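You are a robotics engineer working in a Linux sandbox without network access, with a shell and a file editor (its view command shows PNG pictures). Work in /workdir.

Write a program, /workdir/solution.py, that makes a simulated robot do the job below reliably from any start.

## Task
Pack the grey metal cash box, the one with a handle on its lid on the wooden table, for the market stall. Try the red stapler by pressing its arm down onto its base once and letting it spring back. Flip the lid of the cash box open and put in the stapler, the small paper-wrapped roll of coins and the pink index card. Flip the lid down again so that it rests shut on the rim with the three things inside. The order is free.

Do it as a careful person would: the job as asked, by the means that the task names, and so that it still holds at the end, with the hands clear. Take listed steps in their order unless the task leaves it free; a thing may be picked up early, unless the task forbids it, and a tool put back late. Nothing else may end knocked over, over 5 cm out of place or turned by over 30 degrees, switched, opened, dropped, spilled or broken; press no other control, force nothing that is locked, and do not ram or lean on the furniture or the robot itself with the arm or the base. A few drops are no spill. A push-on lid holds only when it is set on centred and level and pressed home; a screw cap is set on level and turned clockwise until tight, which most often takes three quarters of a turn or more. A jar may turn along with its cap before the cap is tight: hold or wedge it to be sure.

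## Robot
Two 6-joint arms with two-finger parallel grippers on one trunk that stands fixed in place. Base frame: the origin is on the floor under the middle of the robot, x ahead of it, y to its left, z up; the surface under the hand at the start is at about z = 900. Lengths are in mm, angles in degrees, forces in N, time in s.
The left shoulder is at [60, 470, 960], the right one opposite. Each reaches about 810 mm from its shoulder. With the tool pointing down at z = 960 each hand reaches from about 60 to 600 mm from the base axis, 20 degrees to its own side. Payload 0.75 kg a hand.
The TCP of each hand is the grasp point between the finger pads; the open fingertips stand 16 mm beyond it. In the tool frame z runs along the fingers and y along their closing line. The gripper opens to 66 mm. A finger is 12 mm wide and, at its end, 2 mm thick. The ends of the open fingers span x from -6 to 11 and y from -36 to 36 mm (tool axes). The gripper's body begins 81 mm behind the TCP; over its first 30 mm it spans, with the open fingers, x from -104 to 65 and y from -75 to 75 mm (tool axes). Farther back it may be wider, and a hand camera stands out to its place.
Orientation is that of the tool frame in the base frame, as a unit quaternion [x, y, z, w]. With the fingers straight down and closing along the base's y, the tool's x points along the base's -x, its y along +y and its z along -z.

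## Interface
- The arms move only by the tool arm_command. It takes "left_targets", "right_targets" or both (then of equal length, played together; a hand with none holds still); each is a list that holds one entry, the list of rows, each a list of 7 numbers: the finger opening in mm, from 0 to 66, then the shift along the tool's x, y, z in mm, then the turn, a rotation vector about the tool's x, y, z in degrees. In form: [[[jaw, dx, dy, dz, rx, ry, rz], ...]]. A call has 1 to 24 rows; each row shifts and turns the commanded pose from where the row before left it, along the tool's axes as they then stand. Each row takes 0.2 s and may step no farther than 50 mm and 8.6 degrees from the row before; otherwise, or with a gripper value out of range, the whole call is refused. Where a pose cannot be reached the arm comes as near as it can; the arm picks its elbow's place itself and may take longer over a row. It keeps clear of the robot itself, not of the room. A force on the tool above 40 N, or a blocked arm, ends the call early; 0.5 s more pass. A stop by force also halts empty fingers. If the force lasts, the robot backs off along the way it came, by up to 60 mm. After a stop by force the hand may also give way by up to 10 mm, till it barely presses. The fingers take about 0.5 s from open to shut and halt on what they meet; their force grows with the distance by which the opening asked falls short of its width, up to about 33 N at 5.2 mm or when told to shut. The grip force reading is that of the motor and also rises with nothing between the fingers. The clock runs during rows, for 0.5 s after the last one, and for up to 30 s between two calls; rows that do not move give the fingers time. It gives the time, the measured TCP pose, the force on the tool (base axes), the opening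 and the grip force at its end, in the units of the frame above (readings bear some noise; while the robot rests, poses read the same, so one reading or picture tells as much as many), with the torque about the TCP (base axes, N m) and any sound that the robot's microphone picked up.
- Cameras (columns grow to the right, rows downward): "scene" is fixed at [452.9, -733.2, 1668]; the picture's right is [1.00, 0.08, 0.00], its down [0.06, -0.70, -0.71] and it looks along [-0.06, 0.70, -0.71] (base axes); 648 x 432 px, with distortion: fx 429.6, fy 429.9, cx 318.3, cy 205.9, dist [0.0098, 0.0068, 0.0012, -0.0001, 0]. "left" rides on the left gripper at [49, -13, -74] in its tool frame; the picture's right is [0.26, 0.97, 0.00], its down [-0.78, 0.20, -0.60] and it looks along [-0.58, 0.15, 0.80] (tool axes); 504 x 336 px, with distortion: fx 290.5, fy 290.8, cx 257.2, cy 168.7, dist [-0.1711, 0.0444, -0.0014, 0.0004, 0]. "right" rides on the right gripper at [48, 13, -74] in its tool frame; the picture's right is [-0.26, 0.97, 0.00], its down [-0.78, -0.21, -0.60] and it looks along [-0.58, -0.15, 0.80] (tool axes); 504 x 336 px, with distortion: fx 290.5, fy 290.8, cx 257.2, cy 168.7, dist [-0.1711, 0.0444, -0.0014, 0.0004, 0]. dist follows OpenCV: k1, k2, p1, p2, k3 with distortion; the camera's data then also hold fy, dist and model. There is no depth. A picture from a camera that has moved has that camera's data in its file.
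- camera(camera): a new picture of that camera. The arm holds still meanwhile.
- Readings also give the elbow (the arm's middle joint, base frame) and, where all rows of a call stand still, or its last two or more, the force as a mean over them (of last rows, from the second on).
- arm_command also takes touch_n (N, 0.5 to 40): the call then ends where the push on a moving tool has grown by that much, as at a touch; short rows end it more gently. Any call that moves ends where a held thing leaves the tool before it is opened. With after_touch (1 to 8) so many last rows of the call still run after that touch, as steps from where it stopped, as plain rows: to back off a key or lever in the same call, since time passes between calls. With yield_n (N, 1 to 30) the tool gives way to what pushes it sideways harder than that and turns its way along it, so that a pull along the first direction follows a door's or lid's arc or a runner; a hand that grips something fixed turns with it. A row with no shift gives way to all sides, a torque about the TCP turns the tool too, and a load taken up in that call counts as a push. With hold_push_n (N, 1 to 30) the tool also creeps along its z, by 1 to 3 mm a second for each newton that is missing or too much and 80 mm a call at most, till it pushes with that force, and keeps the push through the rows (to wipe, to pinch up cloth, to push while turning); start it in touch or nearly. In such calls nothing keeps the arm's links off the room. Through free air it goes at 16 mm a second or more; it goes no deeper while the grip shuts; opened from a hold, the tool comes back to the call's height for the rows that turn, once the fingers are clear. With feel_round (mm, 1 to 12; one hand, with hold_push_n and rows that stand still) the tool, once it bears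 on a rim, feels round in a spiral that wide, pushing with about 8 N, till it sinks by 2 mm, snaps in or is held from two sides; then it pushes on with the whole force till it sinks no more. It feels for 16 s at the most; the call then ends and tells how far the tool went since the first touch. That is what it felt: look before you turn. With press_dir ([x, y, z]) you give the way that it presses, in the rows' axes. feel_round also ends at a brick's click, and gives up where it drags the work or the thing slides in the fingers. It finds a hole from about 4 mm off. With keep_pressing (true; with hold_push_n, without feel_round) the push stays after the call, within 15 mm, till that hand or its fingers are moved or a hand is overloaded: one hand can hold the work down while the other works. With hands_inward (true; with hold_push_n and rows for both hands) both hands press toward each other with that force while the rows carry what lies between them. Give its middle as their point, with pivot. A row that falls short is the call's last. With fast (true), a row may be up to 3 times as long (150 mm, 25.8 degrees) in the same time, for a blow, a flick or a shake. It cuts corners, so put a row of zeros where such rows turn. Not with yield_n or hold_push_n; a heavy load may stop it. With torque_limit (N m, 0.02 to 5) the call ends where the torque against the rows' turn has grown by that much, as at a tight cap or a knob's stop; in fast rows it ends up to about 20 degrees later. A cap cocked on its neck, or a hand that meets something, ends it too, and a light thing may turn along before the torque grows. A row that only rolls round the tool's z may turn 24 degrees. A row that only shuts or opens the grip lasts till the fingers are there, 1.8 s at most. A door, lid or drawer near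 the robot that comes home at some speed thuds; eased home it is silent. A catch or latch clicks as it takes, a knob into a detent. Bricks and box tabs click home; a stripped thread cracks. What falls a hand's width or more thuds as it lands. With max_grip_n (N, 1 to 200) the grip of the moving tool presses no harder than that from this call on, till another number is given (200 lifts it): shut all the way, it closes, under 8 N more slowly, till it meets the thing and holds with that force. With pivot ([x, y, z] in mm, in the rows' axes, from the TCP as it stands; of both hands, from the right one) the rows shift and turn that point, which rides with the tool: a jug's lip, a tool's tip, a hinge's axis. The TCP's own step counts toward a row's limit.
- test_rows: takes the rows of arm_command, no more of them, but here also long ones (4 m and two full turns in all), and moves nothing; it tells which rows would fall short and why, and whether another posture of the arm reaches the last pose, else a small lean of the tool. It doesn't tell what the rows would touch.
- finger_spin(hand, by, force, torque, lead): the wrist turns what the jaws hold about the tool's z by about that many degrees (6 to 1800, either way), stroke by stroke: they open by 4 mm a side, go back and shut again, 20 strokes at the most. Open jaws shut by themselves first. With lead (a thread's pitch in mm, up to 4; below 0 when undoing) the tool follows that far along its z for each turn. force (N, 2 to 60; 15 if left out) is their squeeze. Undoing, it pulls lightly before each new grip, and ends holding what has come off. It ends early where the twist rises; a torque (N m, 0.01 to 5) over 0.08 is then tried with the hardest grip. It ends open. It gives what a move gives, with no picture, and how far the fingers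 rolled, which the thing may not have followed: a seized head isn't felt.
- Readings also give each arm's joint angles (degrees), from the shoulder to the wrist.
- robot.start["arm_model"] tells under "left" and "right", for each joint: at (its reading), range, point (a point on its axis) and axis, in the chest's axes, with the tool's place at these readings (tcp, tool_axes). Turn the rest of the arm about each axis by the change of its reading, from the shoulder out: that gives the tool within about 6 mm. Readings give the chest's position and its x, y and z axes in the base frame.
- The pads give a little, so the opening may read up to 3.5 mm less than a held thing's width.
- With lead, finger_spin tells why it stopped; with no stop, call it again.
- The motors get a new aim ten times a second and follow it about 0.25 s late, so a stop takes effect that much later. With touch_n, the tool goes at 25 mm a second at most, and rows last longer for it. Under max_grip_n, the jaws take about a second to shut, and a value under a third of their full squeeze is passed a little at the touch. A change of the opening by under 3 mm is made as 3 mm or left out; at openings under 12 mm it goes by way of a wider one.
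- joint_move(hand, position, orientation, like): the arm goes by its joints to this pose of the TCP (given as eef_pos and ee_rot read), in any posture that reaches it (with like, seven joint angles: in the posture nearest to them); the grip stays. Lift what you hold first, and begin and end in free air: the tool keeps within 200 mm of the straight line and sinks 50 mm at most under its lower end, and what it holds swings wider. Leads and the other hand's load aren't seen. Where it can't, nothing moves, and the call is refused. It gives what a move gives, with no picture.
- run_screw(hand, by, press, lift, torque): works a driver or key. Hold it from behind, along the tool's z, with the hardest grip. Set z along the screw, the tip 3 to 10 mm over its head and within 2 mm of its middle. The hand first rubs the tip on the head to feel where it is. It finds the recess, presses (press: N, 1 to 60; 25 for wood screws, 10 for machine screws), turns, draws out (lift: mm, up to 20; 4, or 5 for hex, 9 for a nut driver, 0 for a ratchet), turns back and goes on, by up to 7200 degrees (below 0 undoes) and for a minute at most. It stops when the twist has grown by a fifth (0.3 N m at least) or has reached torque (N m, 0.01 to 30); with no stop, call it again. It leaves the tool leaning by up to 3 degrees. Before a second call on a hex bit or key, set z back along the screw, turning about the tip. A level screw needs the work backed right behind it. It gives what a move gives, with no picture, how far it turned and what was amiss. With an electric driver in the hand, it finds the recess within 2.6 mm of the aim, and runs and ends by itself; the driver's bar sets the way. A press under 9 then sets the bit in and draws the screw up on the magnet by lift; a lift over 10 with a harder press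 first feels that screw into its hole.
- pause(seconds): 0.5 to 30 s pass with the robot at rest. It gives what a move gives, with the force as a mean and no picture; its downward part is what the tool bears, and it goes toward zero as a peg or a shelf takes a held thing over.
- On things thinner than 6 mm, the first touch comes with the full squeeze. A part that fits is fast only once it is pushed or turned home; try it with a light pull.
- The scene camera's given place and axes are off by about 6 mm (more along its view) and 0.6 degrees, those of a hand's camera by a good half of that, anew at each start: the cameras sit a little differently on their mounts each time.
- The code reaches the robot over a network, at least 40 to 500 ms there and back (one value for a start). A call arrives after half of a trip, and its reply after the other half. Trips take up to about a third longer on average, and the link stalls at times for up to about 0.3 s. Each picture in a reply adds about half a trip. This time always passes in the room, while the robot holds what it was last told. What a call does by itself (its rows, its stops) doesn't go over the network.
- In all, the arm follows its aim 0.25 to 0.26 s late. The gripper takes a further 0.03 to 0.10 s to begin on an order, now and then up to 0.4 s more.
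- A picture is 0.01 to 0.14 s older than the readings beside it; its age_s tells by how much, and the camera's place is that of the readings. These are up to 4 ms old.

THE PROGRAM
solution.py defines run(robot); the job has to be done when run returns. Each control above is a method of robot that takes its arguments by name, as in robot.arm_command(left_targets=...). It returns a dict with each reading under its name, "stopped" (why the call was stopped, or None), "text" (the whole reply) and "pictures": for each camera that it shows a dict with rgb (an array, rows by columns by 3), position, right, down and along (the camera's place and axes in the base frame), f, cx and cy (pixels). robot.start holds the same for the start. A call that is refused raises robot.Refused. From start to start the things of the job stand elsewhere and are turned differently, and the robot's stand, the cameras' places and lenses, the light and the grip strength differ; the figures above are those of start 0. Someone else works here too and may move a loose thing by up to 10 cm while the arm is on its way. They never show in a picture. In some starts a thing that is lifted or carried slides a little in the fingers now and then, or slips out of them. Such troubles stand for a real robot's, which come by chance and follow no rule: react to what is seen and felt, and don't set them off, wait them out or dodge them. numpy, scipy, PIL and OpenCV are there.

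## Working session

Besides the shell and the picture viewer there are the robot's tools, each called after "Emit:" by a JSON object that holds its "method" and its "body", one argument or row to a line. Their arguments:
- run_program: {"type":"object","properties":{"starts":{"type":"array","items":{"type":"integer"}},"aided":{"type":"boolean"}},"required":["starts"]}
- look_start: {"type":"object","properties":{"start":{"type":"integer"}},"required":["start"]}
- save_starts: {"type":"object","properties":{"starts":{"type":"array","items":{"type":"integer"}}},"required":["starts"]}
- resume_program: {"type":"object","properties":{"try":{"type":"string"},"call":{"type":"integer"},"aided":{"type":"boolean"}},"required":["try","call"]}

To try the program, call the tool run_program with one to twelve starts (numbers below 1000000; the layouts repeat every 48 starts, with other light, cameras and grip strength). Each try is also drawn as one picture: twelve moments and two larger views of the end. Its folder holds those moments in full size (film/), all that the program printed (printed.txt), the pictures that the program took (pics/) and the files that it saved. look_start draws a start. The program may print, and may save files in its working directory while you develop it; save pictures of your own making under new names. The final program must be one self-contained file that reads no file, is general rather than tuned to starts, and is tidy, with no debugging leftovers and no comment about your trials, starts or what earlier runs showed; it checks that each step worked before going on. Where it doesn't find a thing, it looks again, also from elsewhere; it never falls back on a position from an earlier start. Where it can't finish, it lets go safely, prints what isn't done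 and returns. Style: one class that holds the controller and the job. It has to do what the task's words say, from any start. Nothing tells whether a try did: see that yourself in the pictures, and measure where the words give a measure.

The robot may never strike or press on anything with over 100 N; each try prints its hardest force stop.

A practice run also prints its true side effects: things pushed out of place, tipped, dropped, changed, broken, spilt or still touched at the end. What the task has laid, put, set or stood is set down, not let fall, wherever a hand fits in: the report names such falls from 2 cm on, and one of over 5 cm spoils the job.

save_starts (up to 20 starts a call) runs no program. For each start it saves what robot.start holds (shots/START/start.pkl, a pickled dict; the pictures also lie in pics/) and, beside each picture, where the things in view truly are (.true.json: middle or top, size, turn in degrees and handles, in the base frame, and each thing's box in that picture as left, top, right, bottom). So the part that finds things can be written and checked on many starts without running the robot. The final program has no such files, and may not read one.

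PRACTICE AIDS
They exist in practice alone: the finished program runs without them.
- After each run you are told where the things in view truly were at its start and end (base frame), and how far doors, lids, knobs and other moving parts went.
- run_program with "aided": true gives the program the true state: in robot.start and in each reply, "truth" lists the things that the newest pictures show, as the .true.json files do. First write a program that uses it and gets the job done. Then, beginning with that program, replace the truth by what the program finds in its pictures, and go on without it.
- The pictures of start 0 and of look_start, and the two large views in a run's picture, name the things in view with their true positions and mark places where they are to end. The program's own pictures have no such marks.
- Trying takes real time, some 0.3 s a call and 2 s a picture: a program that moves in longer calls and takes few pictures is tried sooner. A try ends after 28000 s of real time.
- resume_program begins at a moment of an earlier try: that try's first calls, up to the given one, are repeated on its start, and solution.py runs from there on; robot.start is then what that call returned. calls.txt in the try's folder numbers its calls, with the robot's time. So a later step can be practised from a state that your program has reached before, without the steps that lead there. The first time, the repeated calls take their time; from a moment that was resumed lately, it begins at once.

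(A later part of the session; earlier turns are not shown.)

```bash
cd /workdir; mkdir -p tools view; cat > tools/summ.py <<'E'
import json,pickle,numpy as np
for s in range(48):
    T={}
    for c in ['scene','left','right']:
        for t in json.load(open(f'shots/{s}/pics/000_{c}.true.json'))['things']:
            T.setdefault(t['name'],t)
    d=pickle.load(open(f'shots/{s}/start.pkl','rb'))
    print('---',s,'cam',d['pictures']['scene']['position'],d['pictures']['scene']['along'].round(2),'f',d['pictures']['scene']['f'], d['right_eef_pos'])
    for n in ['cash box','cash box lid','stapler','stapler arm','coin roll','index card']:
        t=T.get(n)
        if t is None: print('   ',n,None);continue
        print('   ',n,{k:v for k,v in t.items() if k not in('name','moves','now','tilt')})
    print('    other',[(n,t['centre']) for n,t in T.items() if n not in ['cash box','cash box lid','stapler','stapler arm','coin roll','index card']])
E
python3 tools/summ.py > view/summ.txt; head -c 28000 view/summ.txt
```

```text
--- 0 cam [ 452.9 -733.2 1668. ] [-0.06  0.7  -0.71] f 429.6 [300.0, -469.9, 1157.7]
    cash box {'centre': [549.0, -229.0, 926.0], 'size': [250.0, 168.0, 53.0], 'yaw': -177.0, 'foot_top_z': [900.0, 953.0], 'box': [322, 318, 457, 334]}
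    cash box lid {'centre': [549.0, -227.0, 976.0], 'handles': [[545.0, -142.0, 960.0]], 'axis': [1.0, 0.05, 0.0], 'pivot': [553.0, -315.0, 954.0], 'shut_open': [0.0, 105.0], 'box': [322, 244, 458, 323]}
    stapler {'centre': [382.0, -22.0, 916.0], 'size': [150.0, 38.0, 32.0], 'yaw': -33.0, 'foot_top_z': [900.0, 932.0], 'box': [285, 205, 339, 239]}
    stapler arm {'centre': [383.0, -23.0, 941.0], 'handles': [[348.0, 0.0, 956.0]], 'axis': [-0.54, -0.84, 0.0], 'pivot': [432.0, -54.0, 924.0], 'shut_open': [0.0, 9.0], 'box': [287, 192, 339, 230]}
    coin roll {'centre': [319.0, -398.0, 912.0], 'size': [70.0, 27.0, 25.0], 'yaw': -97.0, 'foot_top_z': [900.0, 925.0], 'box': [246, 346, 271, 390]}
    index card {'centre': [384.0, 185.0, 901.0], 'size': [127.0, 76.0, 2.0], 'yaw': 127.0, 'foot_top_z': [900.0, 902.0], 'box': [296, 151, 343, 185]}
    other [('rubber stamp', [350.0, -480.0, 939.0]), ('postal scale', [420.0, -710.0, 909.0]), ('postal scale tare button', [334.0, -765.0, 919.0]), ('badge press ram', [705.0, -410.0, 1046.0])]
--- 1 cam [ 405.9 -579.7 1822.2] [-0.06  0.61 -0.79] f 473.3 [300.4, -469.7, 1157.7]
    cash box {'centre': [492.0, -13.0, 926.0], 'size': [250.0, 168.0, 53.0], 'yaw': 172.0, 'foot_top_z': [900.0, 953.0], 'box': [317, 267, 435, 300]}
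    cash box lid {'centre': [492.0, -11.0, 976.0], 'handles': [[505.0, 73.0, 960.0]], 'axis': [0.99, -0.15, 0.0], 'pivot': [479.0, -98.0, 954.0], 'shut_open': [0.0, 105.0], 'box': [317, 202, 442, 291]}
    stapler {'centre': [350.0, 147.0, 916.0], 'size': [150.0, 38.0, 32.0], 'yaw': 163.0, 'foot_top_z': [900.0, 932.0], 'box': [292, 189, 351, 209]}
    stapler arm {'centre': [349.0, 147.0, 941.0], 'handles': [[388.0, 135.0, 956.0]], 'axis': [0.3, 0.95, 0.0], 'pivot': [294.0, 165.0, 924.0], 'shut_open': [0.0, 9.0], 'box': [292, 177, 349, 203]}
    coin roll {'centre': [417.0, -268.0, 912.0], 'size': [70.0, 27.0, 25.0], 'yaw': -51.0, 'foot_top_z': [900.0, 925.0], 'box': [323, 348, 354, 386]}
    index card {'centre': [331.0, 347.0, 901.0], 'size': [127.0, 76.0, 2.0], 'yaw': 110.0, 'foot_top_z': [900.0, 902.0], 'box': [302, 124, 340, 162]}
    other [('rubber stamp', [350.0, -281.0, 939.0]), ('postal scale', [420.0, -610.0, 909.0]), ('postal scale tare button', [334.0, -665.0, 919.0])]
--- 2 cam [ 675.1 -633.7 1793.2] [-0.35  0.6  -0.72] f 597.4 [300.7, -469.3, 1157.7]
    cash box {'centre': [534.0, 53.0, 926.0], 'size': [250.0, 168.0, 53.0], 'yaw': 3.0, 'foot_top_z': [900.0, 953.0], 'box': [363, 264, 501, 333]}
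    cash box lid {'centre': [534.0, 51.0, 976.0], 'handles': [[539.0, -34.0, 960.0]], 'axis': [-1.0, -0.05, 0.0], 'pivot': [529.0, 139.0, 954.0], 'shut_open': [0.0, 105.0], 'box': [363, 199, 527, 320]}
    stapler {'centre': [435.0, 232.0, 916.0], 'size': [150.0, 38.0, 32.0], 'yaw': -9.0, 'foot_top_z': [900.0, 932.0], 'box': [397, 177, 463, 218]}
    stapler arm {'centre': [436.0, 232.0, 941.0], 'handles': [[396.0, 238.0, 956.0]], 'axis': [-0.16, -0.99, 0.0], 'pivot': [493.0, 223.0, 924.0], 'shut_open': [0.0, 9.0], 'box': [401, 162, 465, 207]}
    coin roll {'centre': [361.0, 6.0, 912.0], 'size': [70.0, 27.0, 25.0], 'yaw': 94.0, 'foot_top_z': [900.0, 925.0], 'box': [333, 235, 359, 269]}
    index card {'centre': [442.0, 423.0, 901.0], 'size': [127.0, 76.0, 2.0], 'yaw': 43.0, 'foot_top_z': [900.0, 902.0], 'box': [434, 132, 499, 162]}
    other [('postal scale tare button', [384.0, -615.0, 919.0]), ('postal scale', [470.0, -560.0, 909.0]), ('microwave door', [56.0, -658.0, 1001.0]), ('rubber stamp', [400.0, -217.0, 939.0]), ('outgoing parcel', [500.0, -800.0, 934.0])]
--- 3 cam [-146.2  529.5 1652.1] [ 0.57 -0.56 -0.6 ] f 600.6 [300.3, -470.3, 1157.1]
    cash box {'centre': [560.0, -80.0, 926.0], 'size': [250.0, 168.0, 53.0], 'yaw': -90.0, 'foot_top_z': [900.0, 953.0], 'box': [205, 200, 355, 275]}
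    cash box lid {'centre': [558.0, -80.0, 976.0], 'handles': [[473.0, -80.0, 960.0]], 'axis': [0.0, 1.0, 0.0], 'pivot': [646.0, -80.0, 954.0], 'shut_open': [0.0, 105.0], 'box': [205, 158, 355, 256]}
    stapler {'centre': [421.0, 94.0, 916.0], 'size': [150.0, 38.0, 32.0], 'yaw': -3.0, 'foot_top_z': [900.0, 932.0], 'box': [229, 284, 296, 340]}
    stapler arm {'centre': [422.0, 94.0, 941.0], 'handles': [[381.0, 96.0, 956.0]], 'axis': [-0.04, -1.0, 0.0], 'pivot': [480.0, 91.0, 924.0], 'shut_open': [0.0, 9.0], 'box': [228, 269, 291, 323]}
    coin roll {'centre': [449.0, -129.0, 912.0], 'size': [70.0, 27.0, 25.0], 'yaw': -90.0, 'foot_top_z': [900.0, 925.0], 'box': [322, 225, 357, 253]}
    index card {'centre': [460.0, 256.0, 901.0], 'size': [127.0, 76.0, 2.0], 'yaw': 44.0, 'foot_top_z': [900.0, 902.0], 'box': [119, 332, 210, 372]}
    other [('rubber stamp', [400.0, -330.0, 939.0]), ('postal scale tare button', [384.0, -615.0, 919.0]), ('postal scale', [470.0, -560.0, 909.0]), ('microwave door', [56.0, -658.0, 1001.0]), ('outgoing parcel', [500.0, -800.0, 934.0])]
--- 4 cam [  -4.7  527.2 1752.7] [ 0.46 -0.47 -0.75] f 460.4 [300.2, -470.0, 1157.6]
    cash box {'centre': [591.0, -108.0, 926.0], 'size': [250.0, 168.0, 53.0], 'yaw': -162.0, 'foot_top_z': [900.0, 953.0], 'box': [272, 152, 387, 203]}
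    cash box lid {'centre': [590.0, -106.0, 976.0], 'handles': [[564.0, -25.0, 960.0]], 'axis': [0.95, 0.31, 0.0], 'pivot': [618.0, -190.0, 954.0], 'shut_open': [0.0, 105.0], 'box': [272, 116, 387, 191]}
    stapler {'centre': [412.0, 144.0, 916.0], 'size': [150.0, 38.0, 32.0], 'yaw': 143.0, 'foot_top_z': [900.0, 932.0], 'box': [297, 241, 322, 297]}
    stapler arm {'centre': [411.0, 145.0, 941.0], 'handles': [[444.0, 120.0, 956.0]], 'axis': [0.6, 0.8, 0.0], 'pivot': [365.0, 179.0, 924.0], 'shut_open': [0.0, 9.0], 'box': [298, 228, 322, 289]}
    coin roll {'centre': [365.0, -274.0, 912.0], 'size': [70.0, 27.0, 25.0], 'yaw': 110.0, 'foot_top_z': [900.0, 925.0], 'box': [430, 165, 447, 189]}
    index card {'centre': [352.0, 322.0, 901.0], 'size': [127.0, 76.0, 2.0], 'yaw': 11.0, 'foot_top_z': [900.0, 902.0], 'box': [234, 309, 304, 374]}
    other [('rubber stamp', [350.0, -380.0, 939.0]), ('postal scale', [420.0, -610.0, 909.0]), ('postal scale tare button', [334.0, -665.0, 919.0]), ('microwave door', [6.0, -708.0, 1001.0]), ('badge press ram', [705.0, -310.0, 1046.0])]
--- 5 cam [ 351.9 -704.7 1721.3] [ 0.11  0.71 -0.7 ] f 534.2 [300.0, -469.6, 1157.3]
    cash box {'centre': [636.0, -202.0, 926.0], 'size': [250.0, 168.0, 53.0], 'yaw': -87.0, 'foot_top_z': [900.0, 953.0], 'box': [372, 258, 515, 387]}
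    cash box lid {'centre': [634.0, -202.0, 976.0], 'handles': [[549.0, -207.0, 960.0]], 'axis': [-0.06, 1.0, 0.0], 'pivot': [722.0, -197.0, 954.0], 'shut_open': [0.0, 105.0], 'box': [372, 234, 517, 375]}
    stapler {'centre': [485.0, 57.0, 916.0], 'size': [150.0, 38.0, 32.0], 'yaw': -95.0, 'foot_top_z': [900.0, 932.0], 'box': [317, 200, 338, 251]}
    stapler arm {'centre': [485.0, 56.0, 941.0], 'handles': [[489.0, 97.0, 956.0]], 'axis': [-1.0, 0.09, 0.0], 'pivot': [479.0, -2.0, 924.0], 'shut_open': [0.0, 9.0], 'box': [317, 183, 338, 241]}
    coin roll {'centre': [410.0, -199.0, 912.0], 'size': [70.0, 27.0, 25.0], 'yaw': -99.0, 'foot_top_z': [900.0, 925.0], 'box': [301, 309, 316, 348]}
    index card {'centre': [422.0, 261.0, 901.0], 'size': [127.0, 76.0, 2.0], 'yaw': 91.0, 'foot_top_z': [900.0, 902.0], 'box': [268, 147, 307, 185]}
    other [('rubber stamp', [450.0, -382.0, 939.0]), ('postal scale', [520.0, -710.0, 909.0]), ('microwave door', [106.0, -808.0, 1001.0])]
--- 6 cam [-141.5 -544.3 1617.4] [ 0.51  0.6  -0.61] f 589.0 [300.5, -470.1, 1157.7]
    cash box {'centre': [561.0, -69.0, 926.0], 'size': [250.0, 168.0, 53.0], 'yaw': -4.0, 'foot_top_z': [900.0, 953.0], 'box': [364, 210, 528, 286]}
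    cash box lid {'centre': [561.0, -71.0, 976.0], 'handles': [[556.0, -156.0, 960.0]], 'axis': [-1.0, 0.06, 0.0], 'pivot': [566.0, 17.0, 954.0], 'shut_open': [0.0, 105.0], 'box': [364, 159, 529, 265]}
    stapler {'centre': [398.0, 117.0, 916.0], 'size': [150.0, 38.0, 32.0], 'yaw': 156.0, 'foot_top_z': [900.0, 932.0], 'box': [270, 208, 349, 234]}
    stapler arm {'centre': [397.0, 118.0, 941.0], 'handles': [[434.0, 100.0, 956.0]], 'axis': [0.41, 0.91, 0.0], 'pivot': [344.0, 141.0, 924.0], 'shut_open': [0.0, 9.0], 'box': [271, 189, 346, 222]}
    coin roll {'centre': [387.0, -292.0, 912.0], 'size': [70.0, 27.0, 25.0], 'yaw': -80.0, 'foot_top_z': [900.0, 925.0], 'box': [459, 337, 511, 377]}
    index card {'centre': [402.0, 276.0, 901.0], 'size': [127.0, 76.0, 2.0], 'yaw': -113.0, 'foot_top_z': [900.0, 902.0], 'box': [238, 164, 287, 205]}
    other [('rubber stamp', [400.0, -380.0, 939.0]), ('postal scale', [470.0, -610.0, 909.0]), ('microwave door', [56.0, -708.0, 1001.0])]
--- 7 cam [ 751.7 -574.5 1785.7] [-0.32  0.59 -0.74] f 596.0 [300.6, -470.5, 1157.8]
    cash box {'centre': [620.0, -119.0, 926.0], 'size': [250.0, 168.0, 53.0], 'yaw': -3.0, 'foot_top_z': [900.0, 953.0], 'box': [284, 336, 457, 427]}
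    cash box lid {'centre': [620.0, -121.0, 976.0], 'handles': [[615.0, -206.0, 960.0]], 'axis': [-1.0, 0.06, 0.0], 'pivot': [625.0, -33.0, 954.0], 'shut_open': [0.0, 105.0], 'box': [284, 256, 473, 417]}
    stapler {'centre': [422.0, -54.0, 916.0], 'size': [150.0, 38.0, 32.0], 'yaw': 89.0, 'foot_top_z': [900.0, 932.0], 'box': [261, 242, 318, 305]}
    stapler arm {'centre': [422.0, -53.0, 941.0], 'handles': [[422.0, -94.0, 956.0]], 'axis': [1.0, -0.01, 0.0], 'pivot': [423.0, 5.0, 924.0], 'shut_open': [0.0, 9.0], 'box': [263, 229, 317, 291]}
    coin roll {'centre': [384.0, -240.0, 912.0], 'size': [70.0, 27.0, 25.0], 'yaw': 168.0, 'foot_top_z': [900.0, 925.0], 'box': [192, 322, 233, 360]}
    index card {'centre': [395.0, 235.0, 901.0], 'size': [127.0, 76.0, 2.0], 'yaw': -39.0, 'foot_top_z': [900.0, 902.0], 'box': [322, 142, 379, 193]}
    other [('rubber stamp', [400.0, -430.0, 939.0]), ('postal scale tare button', [384.0, -715.0, 919.0]), ('postal scale', [470.0, -660.0, 909.0]), ('microwave door', [56.0, -758.0, 1001.0])]
--- 8 cam [ 201.5  543.2 1835.8] [ 0.17 -0.63 -0.76] f 570.1 [300.2, -470.1, 1157.2]
    cash box {'centre': [553.0, -199.0, 926.0], 'size': [250.0, 168.0, 53.0], 'yaw': 82.0, 'foot_top_z': [900.0, 953.0], 'box': [184, 155, 308, 249]}
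    cash box lid {'centre': [555.0, -199.0, 976.0], 'handles': [[639.0, -211.0, 960.0]], 'axis': [-0.14, -0.99, 0.0], 'pivot': [468.0, -187.0, 954.0], 'shut_open': [0.0, 105.0], 'box': [184, 127, 308, 235]}
    stapler {'centre': [387.0, 21.0, 916.0], 'size': [150.0, 38.0, 32.0], 'yaw': -119.0, 'foot_top_z': [900.0, 932.0], 'box': [261, 276, 328, 329]}
    stapler arm {'centre': [386.0, 20.0, 941.0], 'handles': [[407.0, 56.0, 956.0]], 'axis': [-0.87, 0.49, 0.0], 'pivot': [358.0, -31.0, 924.0], 'shut_open': [0.0, 9.0], 'box': [263, 262, 327, 317]}
    coin roll {'centre': [392.0, -288.0, 912.0], 'size': [70.0, 27.0, 25.0], 'yaw': 108.0, 'foot_top_z': [900.0, 925.0], 'box': [327, 164, 340, 195]}
    index card {'centre': [400.0, 140.0, 901.0], 'size': [127.0, 76.0, 2.0], 'yaw': 0.0, 'foot_top_z': [900.0, 902.0], 'box': [226, 327, 309, 385]}
    other [('rubber stamp', [400.0, -430.0, 939.0]), ('postal scale tare button', [384.0, -715.0, 919.0]), ('postal scale', [470.0, -660.0, 909.0]), ('microwave door', [56.0, -758.0, 1001.0])]
--- 9 cam [  78.3 -445.8 1850.1] [ 0.29  0.48 -0.83] f 600.6 [300.1, -470.4, 1158.1]
    cash box {'centre': [594.0, -108.0, 926.0], 'size': [250.0, 168.0, 53.0], 'yaw': 170.0, 'foot_top_z': [900.0, 953.0], 'box': [382, 218, 548, 302]}
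    cash box lid {'centre': [594.0, -106.0, 976.0], 'handles': [[609.0, -22.0, 960.0]], 'axis': [0.98, -0.18, 0.0], 'pivot': [579.0, -193.0, 954.0], 'shut_open': [0.0, 105.0], 'box': [382, 169, 552, 292]}
    stapler {'centre': [367.0, 33.0, 916.0], 'size': [150.0, 38.0, 32.0], 'yaw': -87.0, 'foot_top_z': [900.0, 932.0], 'box': [286, 217, 343, 278]}
    stapler arm {'centre': [367.0, 32.0, 941.0], 'handles': [[365.0, 73.0, 956.0]], 'axis': [-1.0, -0.05, 0.0], 'pivot': [370.0, -26.0, 924.0], 'shut_open': [0.0, 9.0], 'box': [287, 203, 343, 269]}
    coin roll {'centre': [347.0, -165.0, 912.0], 'size': [70.0, 27.0, 25.0], 'yaw': 142.0, 'foot_top_z': [900.0, 925.0], 'box': [344, 325, 388, 344]}
    index card {'centre': [392.0, 183.0, 901.0], 'size': [127.0, 76.0, 2.0], 'yaw': -6.0, 'foot_top_z': [900.0, 902.0], 'box': [248, 159, 322, 210]}
    other [('rubber stamp', [350.0, -380.0, 939.0]), ('postal scale', [420.0, -610.0, 909.0]), ('postal scale tare button', [334.0, -665.0, 919.0]), ('badge press ram', [705.0, -310.0, 1046.0])]
--- 10 cam [ 696.  -734.9 1574. ] [-0.38  0.72 -0.58] f 569.7 [300.1, -470.1, 1157.2]
    cash box {'centre': [569.0, -138.0, 926.0], 'size': [250.0, 168.0, 53.0], 'yaw': 5.0, 'foot_top_z': [900.0, 953.0], 'box': [331, 332, 501, 407]}
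    cash box lid {'centre': [569.0, -140.0, 976.0], 'handles': [[577.0, -225.0, 960.0]], 'axis': [-1.0, -0.09, 0.0], 'pivot': [561.0, -52.0, 954.0], 'shut_open': [0.0, 105.0], 'box': [331, 254, 526, 388]}
    stapler {'centre': [340.0, -29.0, 916.0], 'size': [150.0, 38.0, 32.0], 'yaw': -45.0, 'foot_top_z': [900.0, 932.0], 'box': [305, 229, 347, 284]}
    stapler arm {'centre': [341.0, -30.0, 941.0], 'handles': [[312.0, -1.0, 956.0]], 'axis': [-0.71, -0.71, 0.0], 'pivot': [382.0, -71.0, 924.0], 'shut_open': [0.0, 9.0], 'box': [307, 209, 346, 269]}
    coin roll {'centre': [399.0, -308.0, 912.0], 'size': [70.0, 27.0, 25.0], 'yaw': 81.0, 'foot_top_z': [900.0, 925.0], 'box': [247, 353, 293, 400]}
    index card {'centre': [375.0, 219.0, 901.0], 'size': [127.0, 76.0, 2.0], 'yaw': 46.0, 'foot_top_z': [900.0, 902.0], 'box': [358, 177, 429, 208]}
    other [('rubber stamp', [350.0, -380.0, 939.0]), ('postal scale', [420.0, -610.0, 909.0]), ('postal scale tare button', [334.0, -665.0, 919.0]), ('microwave door', [6.0, -708.0, 1001.0]), ('badge press ram', [705.0, -310.0, 1046.0])]
--- 11 cam [-352.7 -644.4 1915.6] [ 0.57  0.49 -0.67] f 600.6 [300.0, -470.4, 1157.6]
    cash box {'centre': [547.0, -167.0, 926.0], 'size': [250.0, 168.0, 53.0], 'yaw': -86.0, 'foot_top_z': [900.0, 953.0], 'box': [348, 228, 463, 289]}
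    cash box lid {'centre': [545.0, -167.0, 976.0], 'handles': [[460.0, -173.0, 960.0]], 'axis': [-0.07, 1.0, 0.0], 'pivot': [633.0, -161.0, 954.0], 'shut_open': [0.0, 105.0], 'box': [348, 185, 477, 275]}
    stapler {'centre': [395.0, -26.0, 916.0], 'size': [150.0, 38.0, 32.0], 'yaw': 96.0, 'foot_top_z': [900.0, 932.0], 'box': [293, 239, 352, 271]}
    stapler arm {'centre': [395.0, -25.0, 941.0], 'handles': [[399.0, -66.0, 956.0]], 'axis': [0.99, 0.11, 0.0], 'pivot': [389.0, 33.0, 924.0], 'shut_open': [0.0, 9.0], 'box': [294, 227, 349, 259]}
    coin roll {'centre': [354.0, -207.0, 912.0], 'size': [70.0, 27.0, 25.0], 'yaw': -99.0, 'foot_top_z': [900.0, 925.0], 'box': [359, 287, 390, 316]}
    index card {'centre': [409.0, 217.0, 901.0], 'size': [127.0, 76.0, 2.0], 'yaw': 117.0, 'foot_top_z': [900.0, 902.0], 'box': [224, 192, 282, 219]}
    other [('rubber stamp', [400.0, -430.0, 939.0]), ('postal scale tare button', [384.0, -715.0, 919.0]), ('postal scale', [470.0, -660.0, 909.0]), ('microwave door', [56.0, -758.0, 1001.0])]
--- 12 cam [ -29.6 -644.2 1650.7] [ 0.39  0.65 -0.65] f 597.2 [299.9, -469.8, 1157.9]
    cash box {'centre': [492.0, -119.0, 926.0], 'size': [250.0, 168.0, 53.0], 'yaw': 90.0, 'foot_top_z': [900.0, 953.0], 'box': [346, 220, 423, 311]}
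    cash box lid {'centre': [494.0, -119.0, 976.0], 'handles': [[579.0, -119.0, 960.0]], 'axis': [-0.01, -1.0, 0.0], 'pivot': [406.0, -119.0, 954.0], 'shut_open': [0.0, 105.0], 'box': [346, 181, 476, 302]}
    stapler {'centre': [352.0, 99.0, 916.0], 'size': [150.0, 38.0, 32.0], 'yaw': 132.0, 'foot_top_z': [900.0, 932.0], 'box': [252, 208, 331, 235]}
    stapler arm {'centre': [351.0, 100.0, 941.0], 'handles': [[379.0, 69.0, 956.0]], 'axis': [0.75, 0.66, 0.0], 'pivot': [313.0, 143.0, 924.0], 'shut_open': [0.0, 9.0], 'box': [253, 193, 327, 219]}
    coin roll {'centre': [357.0, -175.0, 912.0], 'size': [70.0, 27.0, 25.0], 'yaw': 151.0, 'foot_top_z': [900.0, 925.0], 'box': [355, 307, 401, 324]}
    index card {'centre': [383.0, 277.0, 901.0], 'size': [127.0, 76.0, 2.0], 'yaw': -164.0, 'foot_top_z': [900.0, 902.0], 'box': [229, 147, 298, 189]}
    other [('rubber stamp', [350.0, -380.0, 939.0]), ('postal scale', [420.0, -710.0, 909.0]), ('postal scale tare button', [334.0, -765.0, 919.0]), ('badge press ram', [705.0, -310.0, 1046.0])]
--- 13 cam [ 648.6 -741.7 1594.5] [-0.35  0.7  -0.62] f 594.4 [300.0, -470.5, 1157.1]
    cash box {'centre': [522.0, -211.0, 926.0], 'size': [250.0, 168.0, 53.0], 'yaw': 79.0, 'foot_top_z': [900.0, 953.0], 'box': [311, 307, 509, 434]}
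    cash box lid {'centre': [524.0, -211.0, 976.0], 'handles': [[607.0, -228.0, 960.0]], 'axis': [-0.19, -0.98, 0.0], 'pivot': [438.0, -194.0, 954.0], 'shut_open': [0.0, 105.0], 'box': [311, 246, 510, 429]}
    stapler {'centre': [469.0, 67.0, 916.0], 'size': [150.0, 38.0, 32.0], 'yaw': -116.0, 'foot_top_z': [900.0, 932.0], 'box': [400, 208, 470, 249]}
    stapler arm {'centre': [468.0, 66.0, 941.0], 'handles': [[487.0, 103.0, 956.0]], 'axis': [-0.9, 0.44, 0.0], 'pivot': [443.0, 14.0, 924.0], 'shut_open': [0.0, 9.0], 'box': [403, 188, 471, 237]}
    coin roll {'centre': [389.0, -213.0, 912.0], 'size': [70.0, 27.0, 25.0], 'yaw': 90.0, 'foot_top_z': [900.0, 925.0], 'box': [307, 295, 343, 340]}
    index card {'centre': [398.0, 215.0, 901.0], 'size': [127.0, 76.0, 2.0], 'yaw': 147.0, 'foot_top_z': [900.0, 902.0], 'box': [390, 154, 460, 198]}
    other [('rubber stamp', [400.0, -430.0, 939.0]), ('postal scale tare button', [384.0, -715.0, 919.0]), ('postal scale', [470.0, -660.0, 909.0]), ('microwave door', [56.0, -758.0, 1001.0])]
--- 14 cam [ 746.1 -538.  1810.7] [-0.31  0.56 -0.77] f 497.4 [300.3, -470.0, 1157.4]
    cash box {'centre': [590.0, -195.0, 926.0], 'size': [250.0, 168.0, 53.0], 'yaw': 180.0, 'foot_top_z': [900.0, 953.0], 'box': [248, 354, 411, 434]}
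    cash box lid {'centre': [590.0, -193.0, 976.0], 'handles': [[590.0, -108.0, 960.0]], 'axis': [1.0, -0.01, 0.0], 'pivot': [590.0, -281.0, 954.0], 'shut_open': [0.0, 105.0], 'box': [247, 287, 412, 434]}
    stapler {'centre': [449.0, 4.0, 916.0], 'size': [150.0, 38.0, 32.0], 'yaw': -153.0, 'foot_top_z': [900.0, 932.0], 'box': [281, 254, 350, 269]}
    stapler arm {'centre': [448.0, 3.0, 941.0], 'handles': [[485.0, 22.0, 956.0]], 'axis': [-0.45, 0.89, 0.0], 'pivot': [396.0, -22.0, 924.0], 'shut_open': [0.0, 9.0], 'box': [282, 240, 348, 258]}
    coin roll {'centre': [465.0, -320.0, 912.0], 'size': [70.0, 27.0, 25.0], 'yaw': 10.0, 'foot_top_z': [900.0, 925.0], 'box': [214, 379, 255, 406]}
    index card {'centre': [412.0, 176.0, 901.0], 'size': [127.0, 76.0, 2.0], 'yaw': 7.0, 'foot_top_z': [900.0, 902.0], 'box': [307, 184, 367, 222]}
    other [('rubber stamp', [400.0, -430.0, 939.0]), ('postal scale tare button', [384.0, -715.0, 919.0]), ('postal scale', [470.0, -660.0, 909.0]), ('microwave door', [56.0, -758.0, 1001.0])]
--- 15 cam [ 255.3 -857.3 2037.7] [ 0.07  0.65 -0.76] f 600.6 [300.3, -470.5, 1157.1]
    cash box {'centre': [499.0, -247.0, 926.0], 'size': [250.0, 168.0, 53.0], 'yaw': -88.0, 'foot_top_z': [900.0, 953.0], 'box': [354, 273, 462, 383]}
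    cash box lid {'centre': [497.0, -247.0, 976.0], 'handles': [[412.0, -251.0, 960.0]], 'axis': [-0.04, 1.0, 0.0], 'pivot': [585.0, -243.0, 954.0], 'shut_open': [0.0, 105.0], 'box': [354, 254, 462, 374]}
    stapler {'centre': [409.0, 58.0, 916.0], 'size': [150.0, 38.0, 32.0], 'yaw': -154.0, 'foot_top_z': [900.0, 932.0], 'box': [313, 202, 369, 234]}
    stapler arm {'centre': [408.0, 57.0, 941.0], 'handles': [[445.0, 76.0, 956.0]], 'axis': [-0.44, 0.9, 0.0], 'pivot': [356.0, 32.0, 924.0], 'shut_open': [0.0, 9.0], 'box': [314, 189, 368, 226]}
    coin roll {'centre': [357.0, -110.0, 912.0], 'size': [70.0, 27.0, 25.0], 'yaw': -44.0, 'foot_top_z': [900.0, 925.0], 'box': [312, 262, 344, 287]}
    index card {'centre': [353.0, 213.0, 901.0], 'size': [127.0, 76.0, 2.0], 'yaw': 164.0, 'foot_top_z': [900.0, 902.0], 'box': [286, 161, 338, 188]}
    other [('rubber stamp', [350.0, -384.0, 939.0]), ('postal scale', [420.0, -710.0, 909.0]), ('postal scale tare button', [334.0, -765.0, 919.0]), ('badge press ram', [705.0, -314.0, 1046.0])]
--- 16 cam [ 514.3 -758.3 1618.2] [-0.12  0.74 -0.66] f 581.3 [300.4, -470.2, 1157.2]
    cash box {'centre': [573.0, -196.0, 926.0], 'size': [250.0, 168.0, 53.0], 'yaw': -174.0, 'foot_top_z': [900.0, 953.0], 'box': [328, 341, 512, 367]}
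    cash box lid {'centre': [573.0, -194.0, 976.0], 'handles': [[563.0, -110.0, 960.0]], 'axis': [0.99, 0.11, 0.0], 'pivot': [582.0, -281.0, 954.0], 'shut_open': [0.0, 105.0], 'box': [328, 246, 514, 349]}
    stapler {'centre': [331.0, -24.0, 916.0], 'size': [150.0, 38.0, 32.0], 'yaw': -80.0, 'foot_top_z': [900.0, 932.0], 'box': [266, 201, 289, 259]}
    stapler arm {'centre': [331.0, -25.0, 941.0], 'handles': [[324.0, 15.0, 956.0]], 'axis': [-0.98, -0.18, 0.0], 'pivot': [342.0, -82.0, 924.0], 'shut_open': [0.0, 9.0], 'box': [266, 181, 287, 246]}
    coin roll {'centre': [331.0, -316.0, 912.0], 'size': [70.0, 27.0, 25.0], 'yaw': 98.0, 'foot_top_z': [900.0, 925.0], 'box': [224, 338, 248, 391]}
    index card {'centre': [388.0, 156.0, 901.0], 'size': [127.0, 76.0, 2.0], 'yaw': 101.0, 'foot_top_z': [900.0, 902.0], 'box': [304, 150, 345, 190]}
    other [('rubber stamp', [350.0, -478.0, 939.0]), ('badge press ram', [705.0, -408.0, 1046.0]), ('postal scale', [420.0, -810.0, 909.0])]
--- 17 cam [ 650.9  518.2 1865. ] [-0.33 -0.37 -0.87] f 473.2 [300.0, -470.5, 1157.7]
    cash box {'centre': [459.0, 56.0, 926.0], 'size': [250.0, 168.0, 53.0], 'yaw': 14.0, 'foot_top_z': [900.0, 953.0], 'box': [178, 195, 306, 285]}
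    cash box lid {'centre': [460.0, 54.0, 976.0], 'handles': [[479.0, -29.0, 960.0]], 'axis': [-0.97, -0.24, 0.0], 'pivot': [439.0, 140.0, 954.0], 'shut_open': [0.0, 105.0], 'box': [175, 155, 306, 280]}
    stapler {'centre': [453.0, 243.0, 916.0], 'size': [150.0, 38.0, 32.0], 'yaw': -20.0, 'foot_top_z': [900.0, 932.0], 'box': [266, 268, 336, 301]}
    stapler arm {'centre': [454.0, 243.0, 941.0], 'handles': [[416.0, 257.0, 956.0]], 'axis': [-0.35, -0.94, 0.0], 'pivot': [508.0, 222.0, 924.0], 'shut_open': [0.0, 9.0], 'box': [266, 258, 333, 296]}
    coin roll {'centre': [427.0, -137.0, 912.0], 'size': [70.0, 27.0, 25.0], 'yaw': 17.0, 'foot_top_z': [900.0, 925.0], 'box': [195, 150, 220, 177]}
    index card {'centre': [417.0, 398.0, 901.0], 'size': [127.0, 76.0, 2.0], 'yaw': 22.0, 'foot_top_z': [900.0, 902.0], 'box': [334, 290, 393, 363]}
    other [('postal scale tare button', [384.0, -615.0, 919.0]), ('postal scale', [470.0, -560.0, 909.0]), ('microwave door', [56.0, -658.0, 1001.0]), ('rubber stamp', [400.0, -217.0, 939.0]), ('outgoing parcel', [500.0, -800.0, 934.0])]
--- 18 cam [ 301.5 -567.6 1887.9] [-0.    0.62 -0.79] f 580.6 [300.3, -469.8, 1157.8]
    cash box {'centre': [439.0, 65.0, 926.0], 'size': [250.0, 168.0, 53.0], 'yaw': 91.0, 'foot_top_z': [900.0, 953.0], 'box': [352, 203, 451, 314]}
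    cash box lid {'centre': [441.0, 65.0, 976.0], 'handles': [[526.0, 67.0, 960.0]], 'axis': [0.02, -1.0, 0.0], 'pivot': [353.0, 63.0, 954.0], 'shut_open': [0.0, 105.0], 'box': [353, 188, 453, 303]}
    stapler {'centre': [345.0, 272.0, 916.0], 'size': [150.0, 38.0, 32.0], 'yaw': 39.0, 'foot_top_z': [900.0, 932.0], 'box': [318, 163, 377, 200]}
    stapler arm {'centre': [346.0, 273.0, 941.0], 'handles': [[314.0, 247.0, 956.0]], 'axis': [0.63, -0.78, 0.0], 'pivot': [391.0, 309.0, 924.0], 'shut_open': [0.0, 9.0], 'box': [322, 152, 378, 188]}
    coin roll {'centre': [422.0, -157.0, 912.0], 'size': [70.0, 27.0, 25.0], 'yaw': 136.0, 'foot_top_z': [900.0, 925.0], 'box': [377, 346, 415, 384]}
    index card {'centre': [355.0, 416.0, 901.0], 'size': [127.0, 76.0, 2.0], 'yaw': -171.0, 'foot_top_z': [900.0, 902.0], 'box': [323, 121, 381, 148]}
    other [('postal scale tare button', [334.0, -615.0, 919.0]), ('postal scale', [420.0, -560.0, 909.0]), ('rubber stamp', [350.0, -212.0, 939.0]), ('outgoing parcel', [450.0, -800.0, 934.0])]
--- 19 cam [ 573.3 -724.2 1634. ] [-0.25  0.73 -0.64] f 579.1 [300.2, -470.8, 1157.5]
    cash box {'centre': [533.0, -168.0, 926.0], 'size': [250.0, 168.0, 53.0], 'yaw': 95.0, 'foot_top_z': [900.0, 953.0], 'box': [342, 273, 469, 430]}
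    cash box lid {'centre': [535.0, -168.0, 976.0], 'handles': [[620.0, -161.0, 960.0]], 'axis': [0.08, -1.0, 0.0], 'pivot': [447.0, -175.0, 954.0], 'shut_open': [0.0, 105.0], 'box': [342, 251, 478, 414]}
    stapler {'centre': [377.0, 114.0, 916.0], 'size': [150.0, 38.0, 32.0], 'yaw': 166.0, 'foot_top_z': [900.0, 932.0], 'box': [325, 197, 397, 233]}
    stapler arm {'centre': [376.0, 114.0, 941.0], 'handles': [[416.0, 104.0, 956.0]], 'axis': [0.24, 0.97, 0.0], 'pivot': [320.0, 128.0, 924.0], 'shut_open': [0.0, 9.0], 'box': [326, 184, 395, 217]}
    coin roll {'centre': [374.0, -149.0, 912.0], 'size': [70.0, 27.0, 25.0], 'yaw': -136.0, 'foot_top_z': [900.0, 925.0], 'box': [293, 296, 338, 325]}
    index card {'centre': [343.0, 278.0, 901.0], 'size': [127.0, 76.0, 2.0], 'yaw': 6.0, 'foot_top_z': [900.0, 902.0], 'box': [333, 152, 396, 179]}
    other [('rubber stamp', [350.0, -380.0, 939.0]), ('postal scale', [420.0, -610.0, 909.0]), ('postal scale tare button', [334.0, -665.0, 919.0]), ('microwave door', [6.0, -708.0, 1001.0]), ('badge press ram', [705.0, -310.0, 1046.0])]
--- 20 cam [ 517.2 -786.3 1556.7] [-0.17  0.83 -0.53] f 600.6 [300.2, -470.2, 1157.3]
    cash box {'centre': [503.0, -76.0, 926.0], 'size': [250.0, 168.0, 53.0], 'yaw': -62.0, 'foot_top_z': [900.0, 953.0], 'box': [329, 261, 495, 389]}
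    cash box lid {'centre': [501.0, -77.0, 976.0], 'handles': [[426.0, -117.0, 960.0]], 'axis': [-0.48, 0.88, 0.0], 'pivot': [579.0, -35.0, 954.0], 'shut_open': [0.0, 105.0], 'box': [329, 231, 496, 366]}
    stapler {'centre': [386.0, 203.0, 916.0], 'size': [150.0, 38.0, 32.0], 'yaw': -10.0, 'foot_top_z': [900.0, 932.0], 'box': [319, 204, 394, 229]}
    stapler arm {'centre': [387.0, 203.0, 941.0], 'handles': [[347.0, 210.0, 956.0]], 'axis': [-0.18, -0.98, 0.0], 'pivot': [444.0, 193.0, 924.0], 'shut_open': [0.0, 9.0], 'box': [322, 185, 393, 216]}
    coin roll {'centre': [321.0, -112.0, 912.0], 'size': [70.0, 27.0, 25.0], 'yaw': 48.0, 'foot_top_z': [900.0, 925.0], 'box': [261, 300, 307, 332]}
    index card {'centre': [355.0, 314.0, 901.0], 'size': [127.0, 76.0, 2.0], 'yaw': 157.0, 'foot_top_z': [900.0, 902.0], 'box': [315, 172, 383, 197]}
    other [('rubber stamp', [350.0, -274.0, 939.0]), ('postal scale', [420.0, -610.0, 909.0]), ('postal scale tare button', [334.0, -665.0, 919.0])]
--- 21 cam [-185.  -415.1 1698.5] [ 0.57  0.44 -0.69] f 595.4 [300.0, -470.1, 1157.1]
    cash box {'centre': [556.0, -213.0, 926.0], 'size': [250.0, 168.0, 53.0], 'yaw': -176.0, 'foot_top_z': [900.0, 953.0], 'box': [415, 218, 558, 315]}
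    cash box lid {'centre': [556.0, -211.0, 976.0], 'handles': [[550.0, -126.0, 960.0]], 'axis': [1.0, 0.07, 0.0], 'pivot': [562.0, -299.0, 954.0], 'shut_open': [0.0, 105.0], 'box': [415, 167, 562, 300]}
    stapler {'centre': [389.0, -8.0, 916.0], 'size': [150.0, 38.0, 32.0], 'yaw': 27.0, 'foot_top_z': [900.0, 932.0], 'box': [319, 224, 353, 286]}
    stapler arm {'centre': [390.0, -7.0, 941.0], 'handles': [[353.0, -26.0, 956.0]], 'axis': [0.45, -0.89, 0.0], 'pivot': [442.0, 19.0, 924.0], 'shut_open': [0.0, 9.0], 'box': [322, 210, 353, 272]}
    coin roll {'centre': [311.0, -271.0, 912.0], 'size': [70.0, 27.0, 25.0], 'yaw': -106.0, 'foot_top_z': [900.0, 925.0], 'box': [425, 339, 469, 384]}
    index card {'centre': [340.0, 125.0, 901.0], 'size': [127.0, 76.0, 2.0], 'yaw': 77.0, 'foot_top_z': [900.0, 902.0], 'box': [226, 208, 300, 266]}
    other [('rubber stamp', [350.0, -481.0, 939.0])
```

```bash
cd /workdir; cat > tools/mont.py <<'E'
import cv2,numpy as np
for g in range(0,48,6):
    ims=[]
    for s in range(g,g+6):
        im=cv2.imread(f'shots/{s}/pics/000_scene.png')
        cv2.putText(im,str(s),(5,25),0,0.9,(0,255,255),2)
        ims.append(im)
    cv2.imwrite(f'view/m{g}.png',np.vstack([np.hstack(ims[0:3]),np.hstack(ims[3:6])]))
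E
python3 tools/mont.py
```

```text
(no output)
```

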